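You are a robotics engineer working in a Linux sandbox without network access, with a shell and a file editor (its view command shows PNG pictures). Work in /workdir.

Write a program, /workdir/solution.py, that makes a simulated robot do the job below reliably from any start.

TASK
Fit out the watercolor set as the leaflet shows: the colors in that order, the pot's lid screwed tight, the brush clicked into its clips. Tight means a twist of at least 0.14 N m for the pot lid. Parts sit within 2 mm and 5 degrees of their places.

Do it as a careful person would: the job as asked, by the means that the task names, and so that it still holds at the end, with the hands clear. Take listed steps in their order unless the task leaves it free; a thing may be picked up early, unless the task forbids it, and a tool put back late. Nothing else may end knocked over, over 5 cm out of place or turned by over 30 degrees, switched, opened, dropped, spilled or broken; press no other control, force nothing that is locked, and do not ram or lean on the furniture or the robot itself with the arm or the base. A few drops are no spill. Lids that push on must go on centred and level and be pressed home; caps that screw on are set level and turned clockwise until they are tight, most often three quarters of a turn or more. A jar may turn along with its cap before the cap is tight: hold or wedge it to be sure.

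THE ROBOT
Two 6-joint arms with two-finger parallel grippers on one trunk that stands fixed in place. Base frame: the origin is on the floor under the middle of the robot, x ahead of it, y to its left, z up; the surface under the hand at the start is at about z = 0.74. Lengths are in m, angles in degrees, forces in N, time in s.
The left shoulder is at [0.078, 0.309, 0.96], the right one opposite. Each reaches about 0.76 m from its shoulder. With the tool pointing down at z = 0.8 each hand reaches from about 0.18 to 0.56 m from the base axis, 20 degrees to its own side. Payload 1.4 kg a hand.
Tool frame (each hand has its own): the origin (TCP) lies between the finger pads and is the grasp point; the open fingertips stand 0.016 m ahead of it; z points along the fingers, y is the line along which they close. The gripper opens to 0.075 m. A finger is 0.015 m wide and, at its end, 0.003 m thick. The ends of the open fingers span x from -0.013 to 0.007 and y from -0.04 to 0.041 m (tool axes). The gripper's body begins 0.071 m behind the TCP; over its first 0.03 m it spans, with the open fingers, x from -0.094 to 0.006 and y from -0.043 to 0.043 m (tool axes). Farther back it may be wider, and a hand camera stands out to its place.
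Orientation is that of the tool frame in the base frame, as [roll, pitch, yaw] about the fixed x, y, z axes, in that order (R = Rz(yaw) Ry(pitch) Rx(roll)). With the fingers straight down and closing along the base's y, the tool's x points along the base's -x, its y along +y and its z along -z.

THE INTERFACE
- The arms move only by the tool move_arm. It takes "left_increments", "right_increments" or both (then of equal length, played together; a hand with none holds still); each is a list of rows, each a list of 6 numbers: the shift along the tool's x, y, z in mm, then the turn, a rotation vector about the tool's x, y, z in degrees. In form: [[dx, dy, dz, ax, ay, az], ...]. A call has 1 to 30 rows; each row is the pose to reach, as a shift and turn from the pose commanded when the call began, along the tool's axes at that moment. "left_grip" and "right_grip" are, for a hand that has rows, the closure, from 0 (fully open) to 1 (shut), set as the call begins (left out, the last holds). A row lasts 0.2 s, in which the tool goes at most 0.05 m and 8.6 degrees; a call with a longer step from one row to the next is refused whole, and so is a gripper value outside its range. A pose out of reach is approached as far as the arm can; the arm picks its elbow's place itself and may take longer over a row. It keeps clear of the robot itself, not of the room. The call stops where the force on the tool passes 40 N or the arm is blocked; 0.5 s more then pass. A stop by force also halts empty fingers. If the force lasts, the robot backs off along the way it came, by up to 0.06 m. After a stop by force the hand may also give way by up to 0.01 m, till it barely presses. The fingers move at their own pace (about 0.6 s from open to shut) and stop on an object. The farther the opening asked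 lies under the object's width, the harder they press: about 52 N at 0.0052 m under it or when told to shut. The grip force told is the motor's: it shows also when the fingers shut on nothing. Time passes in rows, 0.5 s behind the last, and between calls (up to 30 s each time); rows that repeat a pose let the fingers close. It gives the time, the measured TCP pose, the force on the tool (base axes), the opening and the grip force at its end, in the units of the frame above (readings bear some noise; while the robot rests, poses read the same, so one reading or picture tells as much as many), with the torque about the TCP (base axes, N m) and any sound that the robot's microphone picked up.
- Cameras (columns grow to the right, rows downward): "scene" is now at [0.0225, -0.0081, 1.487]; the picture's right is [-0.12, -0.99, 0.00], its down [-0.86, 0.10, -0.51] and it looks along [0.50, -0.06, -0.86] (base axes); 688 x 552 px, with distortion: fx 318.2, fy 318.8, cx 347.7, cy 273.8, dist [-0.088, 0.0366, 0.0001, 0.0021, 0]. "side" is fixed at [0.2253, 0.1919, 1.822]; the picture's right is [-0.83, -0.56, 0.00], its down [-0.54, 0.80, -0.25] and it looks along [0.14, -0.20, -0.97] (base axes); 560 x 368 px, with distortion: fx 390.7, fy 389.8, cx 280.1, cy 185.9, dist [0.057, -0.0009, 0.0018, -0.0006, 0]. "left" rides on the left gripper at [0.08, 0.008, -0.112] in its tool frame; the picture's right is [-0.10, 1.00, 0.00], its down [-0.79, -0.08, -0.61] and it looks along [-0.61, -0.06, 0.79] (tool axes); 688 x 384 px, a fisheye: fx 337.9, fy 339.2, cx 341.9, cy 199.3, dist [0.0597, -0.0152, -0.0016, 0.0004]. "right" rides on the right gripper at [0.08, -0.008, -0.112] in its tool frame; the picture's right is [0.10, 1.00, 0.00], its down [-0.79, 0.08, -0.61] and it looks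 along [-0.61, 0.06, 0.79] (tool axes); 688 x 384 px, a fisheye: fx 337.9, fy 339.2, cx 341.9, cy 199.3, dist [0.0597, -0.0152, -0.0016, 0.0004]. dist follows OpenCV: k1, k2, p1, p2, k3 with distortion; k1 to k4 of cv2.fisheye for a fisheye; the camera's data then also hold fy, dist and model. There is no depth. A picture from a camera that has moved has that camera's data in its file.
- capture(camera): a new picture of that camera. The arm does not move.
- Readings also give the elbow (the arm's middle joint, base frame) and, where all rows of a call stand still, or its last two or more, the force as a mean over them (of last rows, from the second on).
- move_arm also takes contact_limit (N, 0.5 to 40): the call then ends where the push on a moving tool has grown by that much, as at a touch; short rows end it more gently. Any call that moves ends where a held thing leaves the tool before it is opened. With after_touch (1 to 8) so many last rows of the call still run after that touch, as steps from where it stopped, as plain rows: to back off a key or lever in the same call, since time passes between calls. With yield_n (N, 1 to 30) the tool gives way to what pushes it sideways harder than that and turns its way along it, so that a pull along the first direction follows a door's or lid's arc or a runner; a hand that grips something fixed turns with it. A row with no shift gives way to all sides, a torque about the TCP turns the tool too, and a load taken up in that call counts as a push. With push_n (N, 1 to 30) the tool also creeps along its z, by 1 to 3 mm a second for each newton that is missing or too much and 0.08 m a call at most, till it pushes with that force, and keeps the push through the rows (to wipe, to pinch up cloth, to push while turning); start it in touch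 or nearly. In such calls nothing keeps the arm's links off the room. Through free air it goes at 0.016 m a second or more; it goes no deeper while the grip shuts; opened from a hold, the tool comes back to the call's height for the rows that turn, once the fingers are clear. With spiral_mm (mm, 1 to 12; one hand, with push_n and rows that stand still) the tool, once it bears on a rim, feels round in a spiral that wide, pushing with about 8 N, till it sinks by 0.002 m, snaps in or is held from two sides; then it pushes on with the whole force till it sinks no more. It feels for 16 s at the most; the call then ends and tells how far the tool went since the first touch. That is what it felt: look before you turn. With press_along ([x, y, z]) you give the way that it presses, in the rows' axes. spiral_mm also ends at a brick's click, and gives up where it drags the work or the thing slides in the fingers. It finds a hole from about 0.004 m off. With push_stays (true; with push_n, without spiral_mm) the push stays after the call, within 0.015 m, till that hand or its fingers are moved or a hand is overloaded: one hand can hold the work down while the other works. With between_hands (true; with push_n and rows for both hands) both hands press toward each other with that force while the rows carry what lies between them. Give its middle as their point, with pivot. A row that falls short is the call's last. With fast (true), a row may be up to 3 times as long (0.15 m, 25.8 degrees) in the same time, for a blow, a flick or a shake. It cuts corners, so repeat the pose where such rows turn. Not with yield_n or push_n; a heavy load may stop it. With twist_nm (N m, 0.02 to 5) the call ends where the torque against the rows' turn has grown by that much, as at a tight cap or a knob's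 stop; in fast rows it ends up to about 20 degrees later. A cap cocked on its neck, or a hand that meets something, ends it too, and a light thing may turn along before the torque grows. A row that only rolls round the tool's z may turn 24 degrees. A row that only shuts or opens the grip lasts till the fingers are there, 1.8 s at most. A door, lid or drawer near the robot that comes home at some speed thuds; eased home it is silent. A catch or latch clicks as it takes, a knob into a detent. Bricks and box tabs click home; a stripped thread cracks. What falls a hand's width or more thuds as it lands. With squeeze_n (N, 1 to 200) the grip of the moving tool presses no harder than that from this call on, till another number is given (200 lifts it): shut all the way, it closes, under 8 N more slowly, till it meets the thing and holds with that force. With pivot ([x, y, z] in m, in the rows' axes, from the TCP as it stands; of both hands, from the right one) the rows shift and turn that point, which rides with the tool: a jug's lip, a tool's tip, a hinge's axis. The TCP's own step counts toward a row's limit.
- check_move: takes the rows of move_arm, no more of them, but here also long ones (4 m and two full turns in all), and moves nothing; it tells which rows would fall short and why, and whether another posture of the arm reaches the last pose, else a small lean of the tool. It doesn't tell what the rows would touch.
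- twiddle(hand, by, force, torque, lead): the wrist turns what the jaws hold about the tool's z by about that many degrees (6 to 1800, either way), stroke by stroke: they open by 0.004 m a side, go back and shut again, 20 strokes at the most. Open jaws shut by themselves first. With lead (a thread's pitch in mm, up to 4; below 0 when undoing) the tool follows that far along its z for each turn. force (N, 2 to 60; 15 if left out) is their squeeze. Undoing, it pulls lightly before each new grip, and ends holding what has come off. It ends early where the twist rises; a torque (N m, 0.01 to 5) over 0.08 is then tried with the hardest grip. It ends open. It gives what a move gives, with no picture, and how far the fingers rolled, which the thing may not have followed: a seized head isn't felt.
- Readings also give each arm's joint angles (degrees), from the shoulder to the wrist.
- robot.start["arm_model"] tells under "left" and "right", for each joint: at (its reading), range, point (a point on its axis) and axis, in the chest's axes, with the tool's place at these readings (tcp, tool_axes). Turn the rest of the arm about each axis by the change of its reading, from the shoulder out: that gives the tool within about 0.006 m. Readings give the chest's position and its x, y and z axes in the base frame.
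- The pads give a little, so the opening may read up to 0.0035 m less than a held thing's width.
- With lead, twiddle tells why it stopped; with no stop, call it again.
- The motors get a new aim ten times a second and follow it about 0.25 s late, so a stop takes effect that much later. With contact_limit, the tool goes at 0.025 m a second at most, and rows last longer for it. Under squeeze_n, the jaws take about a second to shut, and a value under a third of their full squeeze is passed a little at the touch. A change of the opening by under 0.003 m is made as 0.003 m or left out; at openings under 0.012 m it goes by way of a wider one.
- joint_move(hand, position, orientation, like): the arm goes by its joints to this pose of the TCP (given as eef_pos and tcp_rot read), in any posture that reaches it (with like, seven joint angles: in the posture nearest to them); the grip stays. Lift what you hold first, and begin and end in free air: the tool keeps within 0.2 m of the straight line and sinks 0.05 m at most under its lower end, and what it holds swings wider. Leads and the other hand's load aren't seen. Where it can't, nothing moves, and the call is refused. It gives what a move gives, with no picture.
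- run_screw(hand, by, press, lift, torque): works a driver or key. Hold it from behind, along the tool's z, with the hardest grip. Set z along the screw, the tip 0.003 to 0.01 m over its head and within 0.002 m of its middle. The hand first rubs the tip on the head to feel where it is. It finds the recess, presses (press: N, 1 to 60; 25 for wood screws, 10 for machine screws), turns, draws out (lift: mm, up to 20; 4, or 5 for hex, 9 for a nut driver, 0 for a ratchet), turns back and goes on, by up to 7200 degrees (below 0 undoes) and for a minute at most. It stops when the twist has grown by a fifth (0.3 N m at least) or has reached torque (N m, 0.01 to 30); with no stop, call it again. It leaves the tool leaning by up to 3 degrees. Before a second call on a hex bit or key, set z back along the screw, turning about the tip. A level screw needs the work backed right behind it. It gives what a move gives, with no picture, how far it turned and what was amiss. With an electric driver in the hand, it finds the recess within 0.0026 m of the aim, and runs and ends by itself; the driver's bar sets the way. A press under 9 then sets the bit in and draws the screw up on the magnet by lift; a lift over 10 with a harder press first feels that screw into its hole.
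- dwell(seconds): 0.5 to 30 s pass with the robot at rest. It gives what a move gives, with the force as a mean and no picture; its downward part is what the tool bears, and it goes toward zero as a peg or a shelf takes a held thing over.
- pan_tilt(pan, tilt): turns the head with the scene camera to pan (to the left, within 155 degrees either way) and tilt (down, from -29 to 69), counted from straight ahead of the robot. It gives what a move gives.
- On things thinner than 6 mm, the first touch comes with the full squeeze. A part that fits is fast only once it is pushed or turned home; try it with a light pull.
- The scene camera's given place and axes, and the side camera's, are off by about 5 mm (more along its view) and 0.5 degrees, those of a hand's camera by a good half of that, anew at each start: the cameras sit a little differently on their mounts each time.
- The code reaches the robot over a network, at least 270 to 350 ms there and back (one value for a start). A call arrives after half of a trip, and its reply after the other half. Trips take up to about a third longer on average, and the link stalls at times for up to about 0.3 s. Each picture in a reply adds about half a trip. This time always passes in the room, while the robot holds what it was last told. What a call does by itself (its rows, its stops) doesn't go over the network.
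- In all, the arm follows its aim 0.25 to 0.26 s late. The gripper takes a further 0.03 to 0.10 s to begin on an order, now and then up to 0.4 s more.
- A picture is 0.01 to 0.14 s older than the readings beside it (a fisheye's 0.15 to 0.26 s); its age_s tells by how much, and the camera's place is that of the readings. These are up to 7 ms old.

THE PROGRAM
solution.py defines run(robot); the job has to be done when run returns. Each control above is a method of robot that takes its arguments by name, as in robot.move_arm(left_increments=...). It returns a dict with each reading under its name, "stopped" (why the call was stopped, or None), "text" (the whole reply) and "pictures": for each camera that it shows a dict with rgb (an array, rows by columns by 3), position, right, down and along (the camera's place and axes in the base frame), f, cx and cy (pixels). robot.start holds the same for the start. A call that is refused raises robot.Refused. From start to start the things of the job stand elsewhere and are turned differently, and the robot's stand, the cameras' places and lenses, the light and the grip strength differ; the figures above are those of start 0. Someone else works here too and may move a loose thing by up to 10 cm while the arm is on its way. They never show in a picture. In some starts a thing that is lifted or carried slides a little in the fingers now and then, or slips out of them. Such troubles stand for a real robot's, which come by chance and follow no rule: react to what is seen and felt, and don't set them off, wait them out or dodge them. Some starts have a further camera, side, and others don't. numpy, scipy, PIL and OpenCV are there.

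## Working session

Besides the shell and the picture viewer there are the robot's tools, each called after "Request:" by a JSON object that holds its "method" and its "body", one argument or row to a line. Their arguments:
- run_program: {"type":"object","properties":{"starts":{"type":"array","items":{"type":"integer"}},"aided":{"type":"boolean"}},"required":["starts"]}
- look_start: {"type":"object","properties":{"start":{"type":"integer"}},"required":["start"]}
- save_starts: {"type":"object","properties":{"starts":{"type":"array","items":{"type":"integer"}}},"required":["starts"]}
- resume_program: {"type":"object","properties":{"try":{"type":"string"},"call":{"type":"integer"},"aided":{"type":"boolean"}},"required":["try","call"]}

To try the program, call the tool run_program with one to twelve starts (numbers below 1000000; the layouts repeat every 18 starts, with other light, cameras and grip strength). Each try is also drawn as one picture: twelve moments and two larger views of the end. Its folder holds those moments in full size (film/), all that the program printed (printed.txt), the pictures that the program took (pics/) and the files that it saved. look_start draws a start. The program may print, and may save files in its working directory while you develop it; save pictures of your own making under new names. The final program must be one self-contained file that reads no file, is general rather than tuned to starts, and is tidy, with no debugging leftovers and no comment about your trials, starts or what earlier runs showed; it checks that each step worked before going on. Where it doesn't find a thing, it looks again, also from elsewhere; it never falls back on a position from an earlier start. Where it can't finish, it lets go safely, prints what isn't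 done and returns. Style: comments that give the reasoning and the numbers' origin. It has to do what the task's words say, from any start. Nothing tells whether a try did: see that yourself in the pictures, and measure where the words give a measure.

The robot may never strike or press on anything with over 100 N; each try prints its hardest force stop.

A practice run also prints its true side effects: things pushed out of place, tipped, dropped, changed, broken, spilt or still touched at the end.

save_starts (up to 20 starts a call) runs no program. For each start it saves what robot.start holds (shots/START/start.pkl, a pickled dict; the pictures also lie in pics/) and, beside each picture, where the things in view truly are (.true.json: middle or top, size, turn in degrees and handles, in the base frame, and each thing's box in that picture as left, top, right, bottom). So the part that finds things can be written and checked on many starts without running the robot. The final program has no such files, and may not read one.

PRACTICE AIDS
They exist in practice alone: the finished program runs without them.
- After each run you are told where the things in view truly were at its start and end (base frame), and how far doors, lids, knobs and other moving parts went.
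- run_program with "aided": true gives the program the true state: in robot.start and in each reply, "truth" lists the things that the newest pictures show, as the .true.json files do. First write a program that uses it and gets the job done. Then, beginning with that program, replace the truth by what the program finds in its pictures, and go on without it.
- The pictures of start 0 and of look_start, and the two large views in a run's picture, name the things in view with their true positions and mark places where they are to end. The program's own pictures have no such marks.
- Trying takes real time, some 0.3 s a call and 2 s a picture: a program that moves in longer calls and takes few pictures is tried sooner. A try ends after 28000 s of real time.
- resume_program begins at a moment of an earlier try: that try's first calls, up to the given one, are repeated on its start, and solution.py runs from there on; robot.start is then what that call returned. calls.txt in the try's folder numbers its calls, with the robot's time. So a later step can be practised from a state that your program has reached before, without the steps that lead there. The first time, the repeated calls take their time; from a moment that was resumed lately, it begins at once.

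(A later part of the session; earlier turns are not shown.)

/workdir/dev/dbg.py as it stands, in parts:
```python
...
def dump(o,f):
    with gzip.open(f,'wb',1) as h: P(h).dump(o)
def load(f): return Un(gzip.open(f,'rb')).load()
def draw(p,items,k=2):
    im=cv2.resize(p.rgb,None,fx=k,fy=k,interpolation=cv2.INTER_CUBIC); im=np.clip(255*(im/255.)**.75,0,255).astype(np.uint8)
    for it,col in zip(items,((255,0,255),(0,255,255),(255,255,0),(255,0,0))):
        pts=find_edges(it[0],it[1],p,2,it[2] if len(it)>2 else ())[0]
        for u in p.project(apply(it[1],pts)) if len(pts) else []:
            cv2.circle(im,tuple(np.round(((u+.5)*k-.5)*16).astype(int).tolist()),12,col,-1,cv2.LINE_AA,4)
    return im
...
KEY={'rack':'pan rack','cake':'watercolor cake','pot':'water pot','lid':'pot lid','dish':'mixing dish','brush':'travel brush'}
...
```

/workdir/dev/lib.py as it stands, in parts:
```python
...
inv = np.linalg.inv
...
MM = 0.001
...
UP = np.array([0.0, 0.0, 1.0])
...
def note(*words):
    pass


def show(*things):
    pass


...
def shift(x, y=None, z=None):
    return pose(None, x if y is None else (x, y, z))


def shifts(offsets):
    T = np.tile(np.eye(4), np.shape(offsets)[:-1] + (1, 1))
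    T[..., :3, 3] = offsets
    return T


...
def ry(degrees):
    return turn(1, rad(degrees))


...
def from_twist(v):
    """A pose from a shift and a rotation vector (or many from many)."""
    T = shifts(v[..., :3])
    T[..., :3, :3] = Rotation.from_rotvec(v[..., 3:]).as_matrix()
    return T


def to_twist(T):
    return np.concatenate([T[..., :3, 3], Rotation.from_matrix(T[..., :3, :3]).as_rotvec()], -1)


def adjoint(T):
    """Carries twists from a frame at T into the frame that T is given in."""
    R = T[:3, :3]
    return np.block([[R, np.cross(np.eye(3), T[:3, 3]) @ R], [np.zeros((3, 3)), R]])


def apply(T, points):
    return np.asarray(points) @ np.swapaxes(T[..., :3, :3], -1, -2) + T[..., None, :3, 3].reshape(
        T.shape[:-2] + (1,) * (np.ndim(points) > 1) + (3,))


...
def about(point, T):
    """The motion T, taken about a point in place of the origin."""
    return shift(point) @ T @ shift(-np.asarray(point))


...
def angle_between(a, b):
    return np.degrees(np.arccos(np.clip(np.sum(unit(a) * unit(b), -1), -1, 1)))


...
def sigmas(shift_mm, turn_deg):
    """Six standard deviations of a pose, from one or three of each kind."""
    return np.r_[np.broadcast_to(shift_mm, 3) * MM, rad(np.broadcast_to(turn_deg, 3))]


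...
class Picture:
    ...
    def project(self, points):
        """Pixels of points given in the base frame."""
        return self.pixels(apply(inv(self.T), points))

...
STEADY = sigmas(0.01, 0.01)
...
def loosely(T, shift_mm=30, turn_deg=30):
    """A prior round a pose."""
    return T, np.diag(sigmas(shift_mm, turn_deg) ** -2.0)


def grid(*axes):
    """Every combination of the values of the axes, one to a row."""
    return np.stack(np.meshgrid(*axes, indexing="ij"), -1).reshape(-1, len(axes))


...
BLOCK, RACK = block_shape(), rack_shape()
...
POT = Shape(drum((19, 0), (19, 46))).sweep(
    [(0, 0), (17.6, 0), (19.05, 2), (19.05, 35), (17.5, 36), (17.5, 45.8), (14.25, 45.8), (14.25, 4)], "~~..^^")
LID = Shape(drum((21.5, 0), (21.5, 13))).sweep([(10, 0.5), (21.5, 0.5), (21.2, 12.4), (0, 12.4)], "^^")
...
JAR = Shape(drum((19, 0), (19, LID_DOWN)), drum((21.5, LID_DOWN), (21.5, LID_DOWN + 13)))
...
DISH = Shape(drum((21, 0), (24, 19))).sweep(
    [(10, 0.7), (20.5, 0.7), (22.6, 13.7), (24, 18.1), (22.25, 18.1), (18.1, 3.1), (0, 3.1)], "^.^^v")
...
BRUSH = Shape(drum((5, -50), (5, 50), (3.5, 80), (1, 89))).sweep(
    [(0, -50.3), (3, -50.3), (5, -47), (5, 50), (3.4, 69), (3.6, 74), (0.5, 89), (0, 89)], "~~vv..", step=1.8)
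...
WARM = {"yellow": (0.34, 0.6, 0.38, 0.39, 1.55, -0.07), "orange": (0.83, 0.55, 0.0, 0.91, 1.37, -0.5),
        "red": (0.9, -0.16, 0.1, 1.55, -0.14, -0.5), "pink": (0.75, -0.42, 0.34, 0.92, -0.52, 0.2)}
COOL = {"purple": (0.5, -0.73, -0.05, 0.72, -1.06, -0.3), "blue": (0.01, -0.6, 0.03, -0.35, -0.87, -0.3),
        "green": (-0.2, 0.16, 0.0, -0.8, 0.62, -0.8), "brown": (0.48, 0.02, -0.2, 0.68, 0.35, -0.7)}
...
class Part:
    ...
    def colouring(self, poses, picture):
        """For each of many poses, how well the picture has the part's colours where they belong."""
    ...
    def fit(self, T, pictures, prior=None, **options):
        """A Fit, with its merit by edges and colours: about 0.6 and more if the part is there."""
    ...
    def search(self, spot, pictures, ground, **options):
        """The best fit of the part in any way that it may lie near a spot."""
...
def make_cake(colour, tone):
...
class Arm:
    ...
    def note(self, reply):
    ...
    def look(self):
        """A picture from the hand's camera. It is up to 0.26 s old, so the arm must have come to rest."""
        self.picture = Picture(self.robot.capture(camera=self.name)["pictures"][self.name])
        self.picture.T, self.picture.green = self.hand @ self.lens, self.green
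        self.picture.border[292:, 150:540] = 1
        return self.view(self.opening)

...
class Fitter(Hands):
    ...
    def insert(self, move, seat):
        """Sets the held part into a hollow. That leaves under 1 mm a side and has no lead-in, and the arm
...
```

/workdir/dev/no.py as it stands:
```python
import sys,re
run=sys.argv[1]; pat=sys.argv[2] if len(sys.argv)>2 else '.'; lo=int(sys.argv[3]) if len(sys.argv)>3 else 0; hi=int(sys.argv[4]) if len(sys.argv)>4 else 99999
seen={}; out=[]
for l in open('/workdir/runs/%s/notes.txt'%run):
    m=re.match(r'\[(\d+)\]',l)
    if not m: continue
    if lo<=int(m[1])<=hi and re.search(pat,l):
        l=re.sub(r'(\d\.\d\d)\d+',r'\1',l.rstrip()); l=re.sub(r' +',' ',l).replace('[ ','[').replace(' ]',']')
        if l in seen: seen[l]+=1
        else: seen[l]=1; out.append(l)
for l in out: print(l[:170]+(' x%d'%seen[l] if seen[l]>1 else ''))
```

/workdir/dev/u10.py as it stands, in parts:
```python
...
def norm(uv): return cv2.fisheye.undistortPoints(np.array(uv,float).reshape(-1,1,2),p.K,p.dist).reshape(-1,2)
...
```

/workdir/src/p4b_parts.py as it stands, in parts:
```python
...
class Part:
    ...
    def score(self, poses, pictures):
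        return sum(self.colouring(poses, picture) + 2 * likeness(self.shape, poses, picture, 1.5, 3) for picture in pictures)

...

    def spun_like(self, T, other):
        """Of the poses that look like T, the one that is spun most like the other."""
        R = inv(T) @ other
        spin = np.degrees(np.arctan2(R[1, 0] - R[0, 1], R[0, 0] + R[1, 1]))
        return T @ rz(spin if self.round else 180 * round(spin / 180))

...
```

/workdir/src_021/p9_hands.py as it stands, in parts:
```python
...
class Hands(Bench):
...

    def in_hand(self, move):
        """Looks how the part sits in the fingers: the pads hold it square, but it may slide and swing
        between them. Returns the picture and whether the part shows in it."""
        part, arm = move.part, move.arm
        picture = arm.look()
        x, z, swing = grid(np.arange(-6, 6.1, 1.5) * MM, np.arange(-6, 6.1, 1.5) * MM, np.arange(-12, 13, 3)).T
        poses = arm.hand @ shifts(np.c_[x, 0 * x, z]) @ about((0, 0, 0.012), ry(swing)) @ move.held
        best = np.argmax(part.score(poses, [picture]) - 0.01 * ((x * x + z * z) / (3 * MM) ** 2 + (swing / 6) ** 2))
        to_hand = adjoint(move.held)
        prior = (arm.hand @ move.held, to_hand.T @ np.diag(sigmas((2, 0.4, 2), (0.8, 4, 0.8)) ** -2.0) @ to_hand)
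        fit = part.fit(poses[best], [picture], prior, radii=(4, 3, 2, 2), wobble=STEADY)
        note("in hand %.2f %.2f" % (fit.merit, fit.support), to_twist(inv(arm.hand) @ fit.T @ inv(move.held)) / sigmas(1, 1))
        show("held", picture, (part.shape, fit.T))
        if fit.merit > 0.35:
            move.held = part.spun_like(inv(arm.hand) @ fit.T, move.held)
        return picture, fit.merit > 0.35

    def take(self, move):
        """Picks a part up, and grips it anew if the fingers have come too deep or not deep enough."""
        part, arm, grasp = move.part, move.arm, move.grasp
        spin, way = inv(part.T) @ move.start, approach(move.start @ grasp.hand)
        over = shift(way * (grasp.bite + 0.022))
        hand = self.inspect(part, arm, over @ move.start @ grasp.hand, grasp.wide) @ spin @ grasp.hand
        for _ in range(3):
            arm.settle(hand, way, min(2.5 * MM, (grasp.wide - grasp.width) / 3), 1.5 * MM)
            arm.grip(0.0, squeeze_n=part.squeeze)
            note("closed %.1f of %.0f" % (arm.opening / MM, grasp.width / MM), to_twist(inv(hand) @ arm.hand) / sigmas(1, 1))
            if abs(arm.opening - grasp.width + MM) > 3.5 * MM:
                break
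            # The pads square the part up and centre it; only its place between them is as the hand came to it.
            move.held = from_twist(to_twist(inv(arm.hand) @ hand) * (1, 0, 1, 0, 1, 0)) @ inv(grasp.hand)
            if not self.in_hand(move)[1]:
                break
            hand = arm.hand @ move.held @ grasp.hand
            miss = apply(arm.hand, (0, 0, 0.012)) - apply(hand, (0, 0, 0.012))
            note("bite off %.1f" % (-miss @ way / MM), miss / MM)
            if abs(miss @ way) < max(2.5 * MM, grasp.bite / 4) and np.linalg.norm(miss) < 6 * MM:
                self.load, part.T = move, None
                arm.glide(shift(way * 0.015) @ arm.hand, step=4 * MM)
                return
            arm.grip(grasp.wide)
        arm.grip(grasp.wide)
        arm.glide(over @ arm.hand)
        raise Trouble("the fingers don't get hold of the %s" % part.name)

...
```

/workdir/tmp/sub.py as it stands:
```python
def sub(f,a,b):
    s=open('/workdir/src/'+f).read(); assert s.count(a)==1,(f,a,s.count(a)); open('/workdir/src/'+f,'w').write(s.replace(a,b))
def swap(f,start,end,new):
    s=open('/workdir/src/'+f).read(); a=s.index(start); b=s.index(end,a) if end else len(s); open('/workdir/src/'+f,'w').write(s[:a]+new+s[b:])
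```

```bash
cd /workdir/dev; export OMP_NUM_THREADS=1; cat x9.py; python no.py 021_start3 'MARK|lid|capped' 1000 1300 | head -30; python no.py 021_start3 'in hand' 1165 1230
```

```text
"""zoom on a part with its fit: x9.py run calls"""
from dbg import *
import glob,sys
ims=[]; run=None; K=7
for a in sys.argv[1:]:
    if '_start' in a: run=a; continue
    if a[0]=='k': K=float(a[1:]); continue
    for f in sorted(glob.glob('../runs/%s/raw/%04d_*'%(run,int(a)))):
        p,items,_=load(f)
        if not items or items[0][0] is BLOCK: continue
        c=p.project(apply(items[0][1],items[0][0].solids[0].corners.mean(0)))*K; im=cv2.copyMakeBorder(draw(p,items,K),300,300,300,300,0)
        x,y=np.round(c).astype(int)+300; im=im[y-190:y+190,x-270:x+270,::-1].copy(); cv2.putText(im,f.split('/')[-1][:-4],(4,18),0,.6,(0,0,255),2); ims.append(im)
while len(ims)%3: ims.append(ims[0]*0)
cv2.imwrite('../tmp/a.png',np.vstack([np.hstack(ims[i:i+3]) for i in range(0,len(ims),3)]))
[1018] MARK pot real 3994 clock 1936.4
[1098] MARK lid real 4357 clock 2113.5
[1098] PLAN lid right w 43 lean 10 10 cost 0.5 last
[1105] inspect lid merit 0.66 0.78 [-0.8 -0.1 -1.4 0. -0. 0.] foot 738.6
[1115] capped [1.7 0.9 4.4]
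[1123] capped [0.4 -0.1 3.6]
[1131] capped [0.4 -0.4 3.8]
[1139] capped [1.1 0.9 3.4]
[1140] TROUBLE the lid doesn't go on the pot
[1146] PLAN lid right w 43 lean 10 10 cost 0.5 last
[1151] inspect lid merit 0.72 0.64 [0.1 0.7 -6.8 0. -0. -0.] foot 739.3
[1162] capped [0.6 -0.3 2.]
[1169] JUDGE lid seated 0.73/0.77 free 0.68/0.68 rise -0.6 [-0.1 0.2 -1. 0.1 1.2 0.] [-0.2 0.2 -0.3 0.1 0.1 -0.]
[1169] TRUE lid [-0.2 -0.5 -0.8] tilt 0 yaw 72.0 [0.79, 0.80]
[1169] MARK run_down real 4701 clock 2253.0
[1229] JUDGE lid seated 0.74/0.74 free 0.77/0.77 rise 2.9 [-0.5 -0.4 2.4 -0.9 -1.1 0.] [-0.9 -0.2 0.9 -0.1 -0.2 0.]
[1229] TRUE lid [0. -0.7 0.7] tilt 0 yaw 17.0 [0.78, 0.80]
[1229] MARK closed pot real 5026 clock 2389.6
[1229] MARK tighten real 5026 clock 2389.6
[1245] MARK closed pot real 5104 clock 2421.7
```

```bash
cd /workdir/dev; export OMP_NUM_THREADS=1; grep -a 'in hand' ../runs/021_start3/notes.txt | awk -F'[][]' '$2>1105 && $2<1162'; python x9.py 021_start3 k4.2 1105 1110 1113 1121 1158 1151
```

```text
[1109] in hand 0.60 0.56 [  4.   -0.3   0.5  -0.  -11.6   0. ]
[1113] in hand 0.65 0.65 [ 0.7 -0.  -0.4 -0.1 -2.2 -0. ]
[1118] in hand 0.71 0.76 [ 0.   0.1  0.4 -0.  -1.5  0. ]
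[1126] in hand 0.70 0.76 [ 0.2 -0.   0.1  0.  -1.3  0. ]
[1134] in hand 0.71 0.79 [-0.1  0.   0.2 -0.1 -0.3 -0. ]
[1142] in hand 0.67 0.76 [-0.1  0.   0.1  0.  -0.1  0. ]
[1155] in hand 0.47 0.61 [ 1.3  0.   1.3  0.  -6.1  0. ]
[1159] in hand 0.69 0.65 [ 2.2  0.2 -0.8 -0.1 -4.8 -0. ]
```

View /workdir/tmp/a.png

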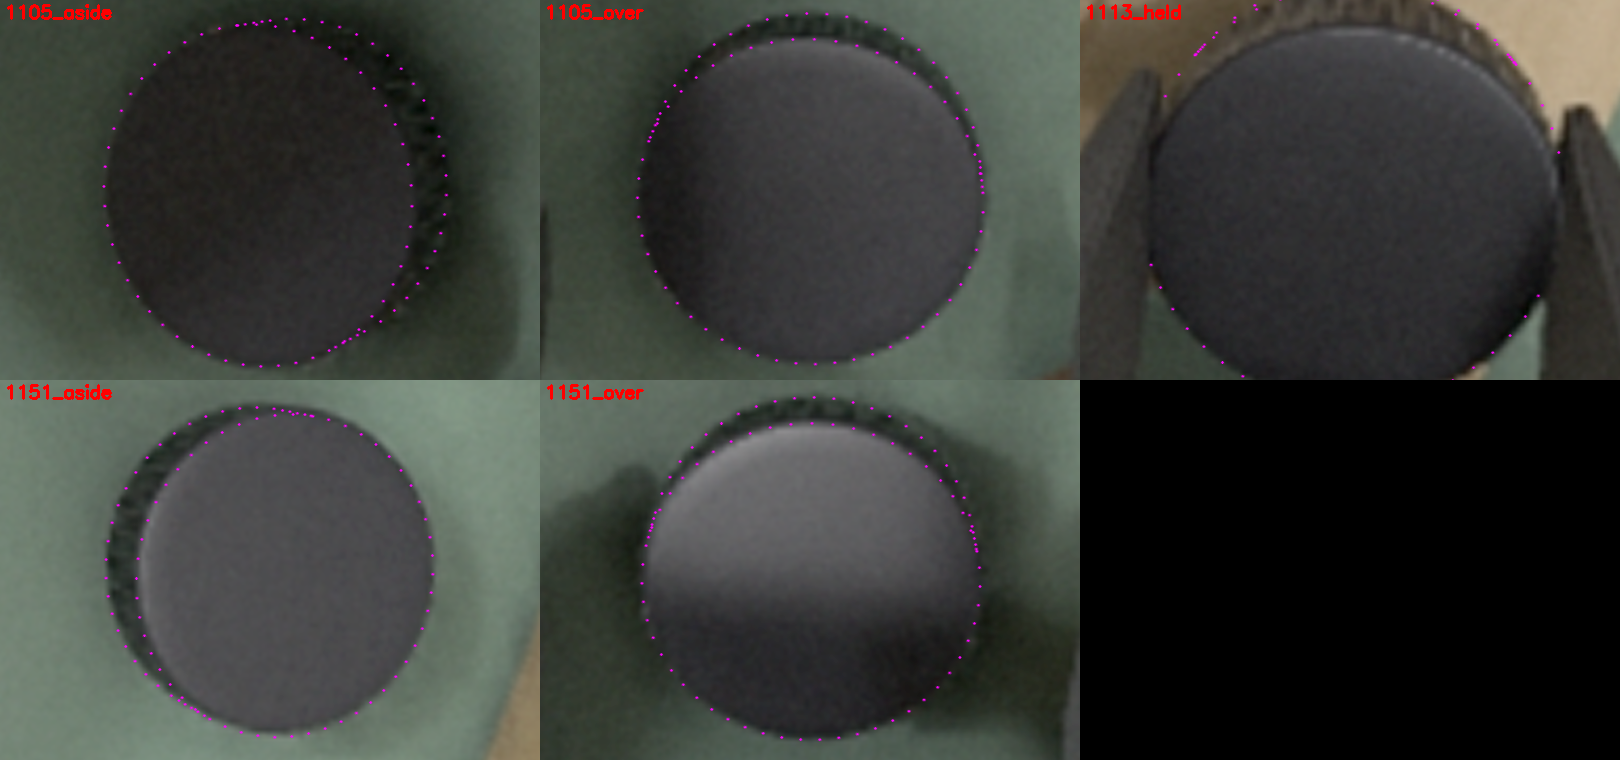

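```bash
cd /workdir/dev; export OMP_NUM_THREADS=1; cat > xf.py <<'E'
"""in-hand sequences: (part, [(n, picture, hand, truth)], held at the grasp)"""
from dbg import *
import glob,re
mk={id(RACK):make_rack,id(POT):make_pot,id(LID):make_lid,id(DISH):make_dish,id(BRUSH):make_brush,id(JAR):make_jar}
cakes=[make_cake(*c) for c in {**WARM,**COOL}.items()]
def sequences(runs):
    S=[]
    for run in runs:
        txt=open('../runs/%s/notes.txt'%run).read()
        ev=[(int(m[1]),m[2],m[3]) for m in re.finditer(r'\[(\d+)\] (closed|in hand)(.*)',txt)]
        new=False
        for n,kind,rest in ev:
            if kind=='closed': new=True; continue
            fs=glob.glob('../runs/%s/raw/%04d_held.pkl'%(run,n))
            if not fs: continue
            p,items,tr=load(fs[0]); sh,T=items[0][:2]
            a,b=[x[0] for x in p.robot[::2]]; il=a.copy(); il[:3,3]=(a[:3,3]+b[:3,3])/2; hand=p.T@il
            if new:
                tw=np.array(re.search(r'\[(.*?)\]',rest)[1].split(),float)*sigmas(1,1)
                part=mk[id(sh)]() if id(sh) in mk else max(cakes,key=lambda c:c.colouring(T[None],p)[0])
                S.append((run,part,[],inv(from_twist(tw))@inv(hand)@T)); new=False
            key=KEY['lid' if sh is JAR else S[-1][1].name.split()[-1]]; c=apply(T,sh.solids[-1].corners.mean(0))
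            t=[t for t in tr or [] if t['name']==key]; t=min(t,key=lambda t:np.linalg.norm(t['centre']-c)) if t else None
            S[-1][2].append((n,p,hand,t if t and np.linalg.norm(t['centre']-c)<.035 else None,T))
    return S
if __name__=='__main__':
    S=sequences(['021_start3','021_start5','021_start11']); dump([(r,p.name,s[:4],h) for r,p,s,h in S],'../tmp/held.pkl'); ims=[]
    for run,part,seq,held in S:
        if part.shape is LID:
            for n,p,hand,t,T in seq[:3]:
                f=part.fit(hand@held,[p],loosely(hand@held,1.5,.3),radii=(3,2,2),wobble=STEADY)
                print(run,n,'true',t and t['tilt'],'grasp',round(angle_between((hand@held)[:3,2],UP)),'fit',round(angle_between(T[:3,2],UP)),'tight support %.2f'%f.support,to_twist(inv(hand)@f.T@inv(held))/sigmas(1,1))
                if len(ims)<6:
                    c=np.round(p.project(apply(T,(0,0,.006)))*3.6).astype(int); ims.append(draw(p,[(LID,f.T)],3.6)[c[1]-200:c[1]+200,c[0]-260:c[0]+260,::-1])
    cv2.imwrite('../tmp/a.png',np.vstack([np.hstack(ims[:3]),np.hstack(ims[3:6])]))
E
python xf.py
```

```text
021_start3 1109 true 0 grasp 0 fit 12 tight support 0.76 [-0.2 -0.3  0.2 -0.1  0.2 -0. ]
021_start3 1113 true 12 grasp 12 fit 2 tight support 0.74 [ 0.5 -0.2 -0.6 -0.1  0.1 -0. ]
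021_start3 1118 true 14 grasp 14 fit 2 tight support 0.78 [ 0.3 -0.2 -0.5 -0.1  0.1 -0. ]
021_start3 1155 true 0 grasp 0 fit 6 tight support 0.62 [-0.   0.1  0.2 -0.   0.1 -0. ]
021_start3 1159 true 6 grasp 6 fit 5 tight support 0.76 [-0.5  0.2  0.4  0.   0.2  0. ]
021_start5 620 true 0 grasp 0 fit 0 tight support 0.40 [-0.7  0.2 -0.6 -0.  -0.2  0. ]
021_start5 632 true 0 grasp 0 fit 1 tight support 0.48 [-0.3  0.3 -1.2  0.  -0.4 -0. ]
021_start5 643 true 0 grasp 0 fit 0 tight support 0.43 [-0.   0.3 -1.3  0.  -0.5 -0. ]
021_start5 654 true 0 grasp 0 fit 1 tight support 0.48 [ 0.7  0.1 -2.7  0.  -0.3 -0. ]
021_start5 665 true 0 grasp 0 fit 0 tight support 0.42 [ 0.6  0.1 -2.7 -0.  -0.1  0. ]
021_start5 677 true 0 grasp 0 fit 0 tight support 0.46 [ 0.9  0.1 -2.7  0.  -0.  -0. ]
021_start5 691 true 0 grasp 0 fit 0 tight support 0.47 [ 0.6 -0.1 -2.8 -0.  -0.   0. ]
021_start11 728 true 0 grasp 0 fit 0 tight support 0.77 [ 0.3 -0.2 -0.5 -0.1  0.   0. ]
021_start11 732 true 1 grasp 1 fit 2 tight support 0.68 [ 0.5 -0.  -1.   0.   0.1 -0. ]
021_start11 735 true 1 grasp 0 fit 1 tight support 0.75 [ 0.4 -0.  -1.  -0.   0.2 -0. ]
021_start11 747 true 0 grasp 0 fit 1 tight support 0.80 [-0.1 -0.  -0.  -0.1  0.2 -0. ]
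021_start11 751 true 1 grasp 1 fit 2 tight support 0.73 [ 0.3  0.  -0.2  0.  -0.1  0. ]
021_start11 754 true 1 grasp 1 fit 0 tight support 0.80 [-0.2 -0.   0.2 -0.   0.2 -0. ]
021_start11 766 true 0 grasp 0 fit 1 tight support 0.77 [-0.1 -0.1 -0.5 -0.   0.2  0. ]
021_start11 770 true 1 grasp 1 fit 2 tight support 0.75 [ 0.3  0.  -0.8  0.  -0.1 -0. ]
021_start11 773 true 1 grasp 1 fit 0 tight support 0.73 [-0.2 -0.  -0.4  0.   0.2  0. ]
021_start11 788 true 0 grasp 0 fit 0 tight support 0.80 [ 0.  -0.2  0.2  0.   0.  -0. ]
021_start11 791 true 0 grasp 0 fit 1 tight support 0.76 [ 0.4 -0.  -0.5  0.   0.2 -0. ]
021_start11 803 true 0 grasp 0 fit 1 tight support 0.78 [ 0.2 -0.1 -0.5 -0.1  0.1  0. ]
021_start11 806 true 1 grasp 0 fit 1 tight support 0.74 [ 0.3  0.  -0.7 -0.1  0.2  0. ]
021_start11 818 true 0 grasp 0 fit 0 tight support 0.79 [-0.3 -0.  -0.5 -0.1  0.1 -0. ]
021_start11 821 true 0 grasp 0 fit 1 tight support 0.72 [-0.2  0.1 -0.7  0.   0.2  0. ]
021_start11 833 true 0 grasp 0 fit 1 tight support 0.81 [-0.1 -0.1  0.  -0.   0.2 -0. ]
021_start11 836 true 1 grasp 1 fit 1 tight support 0.78 [-0.1 -0.  -0.1 -0.   0.2 -0. ]
021_start11 848 true 0 grasp 0 fit 1 tight support 0.79 [-0.2 -0.1 -0.1 -0.1  0.1  0. ]
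021_start11 851 true 1 grasp 1 fit 1 tight support 0.76 [-0.1 -0.  -0.2 -0.1  0.2  0. ]
021_start11 863 true 0 grasp 0 fit 0 tight support 0.79 [-0.6 -0.2 -0.6 -0.   0.1 -0. ]
021_start11 866 true 0 grasp 0 fit 1 tight support 0.76 [-0.1  0.1 -1.3  0.   0.2  0. ]
021_start11 878 true 0 grasp 0 fit 1 tight support 0.78 [-0.3 -0.  -0.6 -0.   0.2  0. ]
021_start11 882 true 1 grasp 1 fit 0 tight support 0.74 [-0.   0.  -0.6  0.  -0.1 -0. ]
021_start11 885 true 2 grasp 1 fit 0 tight support 0.74 [-0.3  0.  -0.5  0.   0.2  0. ]
021_start11 897 true 0 grasp 0 fit 1 tight support 0.78 [-0.2 -0.   0.6 -0.   0.3 -0. ]
021_start11 901 true 1 grasp 1 fit 2 tight support 0.78 [ 0.1 -0.   0.5  0.  -0.1  0. ]
021_start11 904 true 1 grasp 1 fit 0 tight support 0.77 [-0.3 -0.   0.8 -0.   0.2 -0. ]
021_start11 916 true 0 grasp 0 fit 1 tight support 0.77 [-0.3 -0.1  0.2 -0.1  0.1 -0. ]
021_start11 919 true 1 grasp 1 fit 0 tight support 0.75 [-0.2  0.  -0.2 -0.1  0.2 -0. ]
```

View /workdir/tmp/a.png

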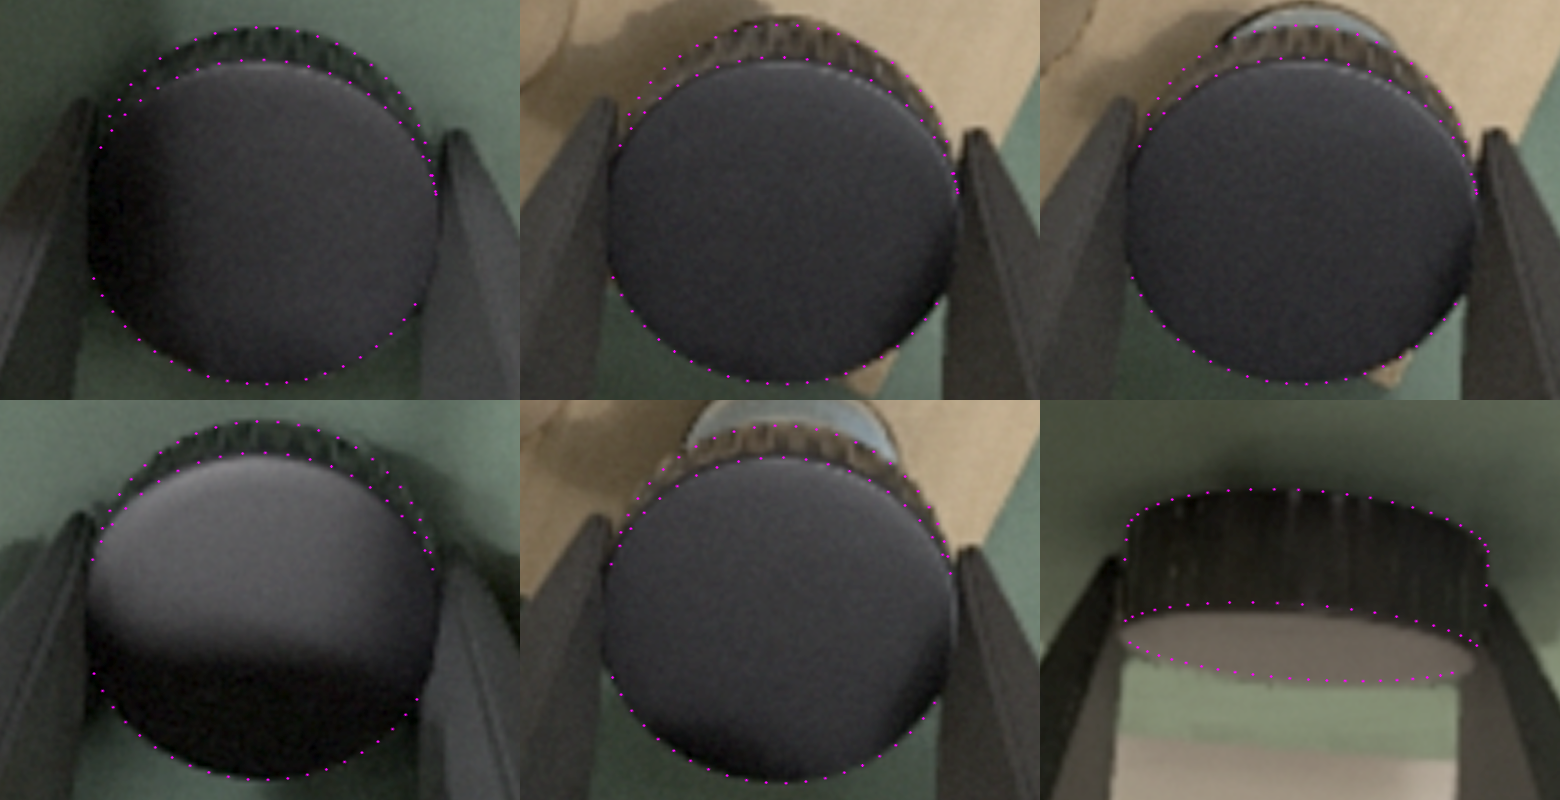

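```bash
cd /workdir; export OMP_NUM_THREADS=1; python - <<'E'
import sys; sys.path.insert(0,'tmp')
from sub import *
swap('p9_hands.py','    def in_hand(','    def take(','''    def in_hand(self, move):
        """Looks how the part sits in the fingers. Returns the picture and whether the part shows in it."""
        part, arm = move.part, move.arm
        picture = arm.look()
        fit = part.between_pads(arm.hand, move.held, picture)
        note("in hand %.2f %.2f" % (fit.merit, fit.support), to_twist(inv(arm.hand) @ fit.T @ inv(move.held)) / sigmas(1, 1))
        show("held", picture, (part.shape, fit.T))
        shown = fit.merit > 0.33 and abs(arm.opening - move.grasp.width + MM) < 3.5 * MM
        if shown:
            move.held = part.spun_like(inv(arm.hand) @ fit.T, move.held)
        return picture, shown

''')
sub('p4b_parts.py','''    def spun_like(self''','''    def between_pads(self, hand, held, picture):
        """The fit of the part that a hand held at `held`. The pads keep it square, but it may slide and
        swing between them. One picture tells that poorly, so it counts only where it fits far better."""
        def near(T, slide, swing):
            to_hand = adjoint(inv(hand) @ T)
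            information = np.diag(sigmas((slide, 0.4, slide), (0.5, swing, 0.5)) ** -2.0)
            return self.fit(T, [picture], (T, to_hand.T @ information @ to_hand), radii=(4, 3, 2, 2), wobble=STEADY)

        fits = [near(hand @ held, 1.0, 0.5)]
        x, z = grid(*[np.arange(-9, 9.1, 1.5) * MM] * 2).T
        for swings in ([0], np.arange(-24, 25, 4)):
            if fits[-1].support > 0.68:
                break
            poses = (hand @ shifts(np.c_[x, 0 * x, z])[:, None] @ about((0, 0, 0.012), ry(swings)) @ held).reshape(-1, 4, 4)
            fit = near(poses[self.score(poses, [picture]).argmax()], 1.5, 0.5 if len(swings) == 1 else 3)
            fits += [fit] * int(fit.support > fits[-1].support + 0.13)
        return fits[-1]

    def spun_like(self''')
E
python build.py; cd dev; cat > xg.py <<'E'
from xf import *
np.set_printoptions(precision=1)
S=load('../tmp/held.pkl'); E={}
mkp={p.name:p for p in cakes+[f() for f in mk.values()]}
rng=np.random.default_rng(0); t0=time.time(); cnt=0
for run,name,seq,held in S:
    part=mkp[name]
    for k,(n,p,hand,t,T) in enumerate(seq):
        f=part.between_pads(hand,held,p); d=to_twist(inv(hand)@f.T@inv(held)); d[:3]=apply(inv(hand)@f.T,part.middle)-apply(held,part.middle); d/=sigmas(1,1); cnt+=1
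        held=part.spun_like(inv(hand)@f.T,held)
        sl=shift(*rng.uniform(-4,4,3)*(MM,0,MM)); g=part.between_pads(hand,sl@held,p); rec=np.linalg.norm(apply(g.T,part.middle)-apply(f.T,part.middle))*1e3
        e=abs(angle_between(f.T[:3,2],UP)-t['tilt']) if t and part.shape is not BRUSH else 0
        E.setdefault(name.split()[-1]+'J'*(part.shape is JAR),[]).append((e,np.linalg.norm(d[:3]),f.support*100,f.merit*100,rec))
        if np.abs(d[:3]).max()>2.5 or abs(d[4])>3 or e>4: print(run,n,name,k,'%.2f'%f.support,d,'tilt err %.0f'%e)
for k,v in E.items(): print(k,len(v),*np.percentile(v,[5,50,90,100],axis=0).T)
print((time.time()-t0)/cnt/2)
E
python xg.py
```

```text
2280 lines
021_start3 501 purple cake 0 0.43 [-0.1 -0.2 -0.2  0.2  0.2 -0.3] tilt err 10
021_start3 504 purple cake 1 0.58 [ 1.8  0.1 -1.8  0.2  9.3 -0.5] tilt err 3
021_start3 539 purple cake 0 0.79 [ 0.9  0.  -1.1  0.   6.2  0. ] tilt err 3
021_start3 593 blue cake 0 0.69 [-1.5  0.2  4.6 -0.1 12.  -0.1] tilt err 1
021_start3 699 blue cake 0 0.67 [ -6.3  -0.    6.1   0.  -22.7  -0.1] tilt err 24
021_start3 759 green cake 0 0.68 [ 2.1 -0.3  3.2 -0.  -0.3  0.2] tilt err 1
021_start3 885 brown cake 0 0.58 [-0.5  0.   0.5 -0.1  0.2  0.1] tilt err 6
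021_start3 1004 brown cake 0 0.71 [ -7.1  -0.1   7.8   0.1 -28.3  -0. ] tilt err 28
021_start3 1015 brown cake 0 0.44 [-0.2 -0.3 -0.2  0.  -0.1  0.2] tilt err 10
021_start3 1055 pot 0 0.78 [ 3.5 -0.2 -4.4 -0.   1.7 -0. ] tilt err 2
021_start5 88 rack 0 0.74 [ 5.7  0.1  3.6 -0.1 16.5  0.1] tilt err 16
021_start5 97 rack 0 0.85 [ 1.9  0.1  7.6 -0.1 16.8  0. ] tilt err 15
021_start11 224 orange cake 0 0.44 [-0.7  0.3  0.1 -0.4  0.2  0.6] tilt err 9
021_start11 227 orange cake 1 0.54 [ -4.9  -0.2   5.4  -0.1 -29.    0.5] tilt err 0
021_start11 229 orange cake 2 0.57 [-0.5  0.   0.3 -0.3 -0.4  0.4] tilt err 29
021_start11 329 orange cake 0 0.70 [-0.2 -0.   0.8  0.  -0.3 -0. ] tilt err 6
021_start11 333 orange cake 1 0.61 [ 0.3  0.  -0.4  0.  -0.1 -0. ] tilt err 6
021_start11 338 orange cake 2 0.61 [ 0.2  0.  -0.3 -0.1 -0.   0.1] tilt err 6
021_start11 343 orange cake 3 0.62 [ 0.1  0.  -0.2 -0.   0.  -0. ] tilt err 6
021_start11 444 red cake 0 0.54 [ -8.9  -0.1   9.3   0.2 -27.7  -0.6] tilt err 35
021_start11 520 red cake 0 0.55 [-4.6  0.2  4.8  0.3  0.1 -0.6] tilt err 8
021_start11 934 dish 1 0.63 [ -2.1  -0.2  -3.9   0.4 -25.3   0.1] tilt err 2
rack 19 [ 0.1  0.5  4.4 16.4] [0.1 0.6 2.9 7.8] [49.8 61.3 68.6 85.2] [50.4 70.8 76.8 77.4] [0.  1.5 3.9 6.8]
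cake 147 [ 0.1  0.4  3.4 35. ] [ 0.1  0.5  1.4 12.9] [53.8 69.8 76.2 81.5] [56.  69.4 81.  83. ] [ 0.2  1.2  4.7 13.8]
pot 9 [0.1 0.5 1.3 1.7] [0.2 0.4 3.  5.6] [57.7 72.5 78.6 79.4] [57.2 72.4 77.5 77.6] [0.  0.6 3.5 5. ]
lid 42 [0.1 0.5 0.8 1.3] [0.1 0.4 1.5 2.1] [50.7 77.9 81.2 82.2] [37.2 66.8 76.9 80.1] [0.  0.4 1.7 3.9]
potJ 136 [0.1 0.3 0.7 1. ] [0.1 0.2 0.8 2. ] [62.1 74.4 82.3 85.3] [53.8 69.7 76.8 79.7] [0.  0.2 0.6 1.1]
dish 26 [0.1 0.3 1.1 2. ] [0.2 1.  1.6 4.4] [50.6 57.8 65.3 68.1] [53.3 63.4 66.2 68.9] [0.1 0.8 2.7 4.1]
brush 8 [0. 0. 0. 0.] [0.1 0.2 0.9 1. ] [70.  80.5 85.  85.3] [54.7 59.  65.2 69.4] [0.2 2.2 4.  4.2]
0.0539284051234716
```

```bash
cd /workdir/dev; export OMP_NUM_THREADS=1; cat > xh.py <<'E'
from xf import *
import sys
S=load('../tmp/held.pkl'); mkp={p.name:p for p in cakes+[f() for f in mk.values()]}; ims={}
want=list(map(int,sys.argv[1:]))
for run,name,seq,held in S:
    part=mkp[name]
    for k,(n,p,hand,t,T) in enumerate(seq):
        if n in want:
            f=part.fit(hand@held,[p],loosely(hand@held,1,.5),radii=(4,3,2,2),wobble=STEADY); K=5 if part.shape is CAKE else 2
            c=np.round(p.project(apply(T,part.middle))*K).astype(int)+300; im=cv2.copyMakeBorder(draw(p,[(part.shape,f.T)],K),300,300,300,300,0)[c[1]-150:c[1]+150,c[0]-220:c[0]+220,::-1].copy()
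            cv2.putText(im,'%d %s s%.2f true tilt %s est %.0f'%(n,name[:4],f.support,t and t['tilt'],angle_between(f.T[:3,2],UP)),(4,18),0,.55,(0,0,255),2); ims[n]=im
ims=[ims[n] for n in want]
while len(ims)%4: ims.append(ims[0]*0)
cv2.imwrite('../tmp/a.png',np.vstack([np.hstack(ims[i:i+4]) for i in range(0,len(ims),4)]))
E
python xh.py 699 1004 444 520 501 593 759 224 227 1015 771 790
```

```text
(no output)
```

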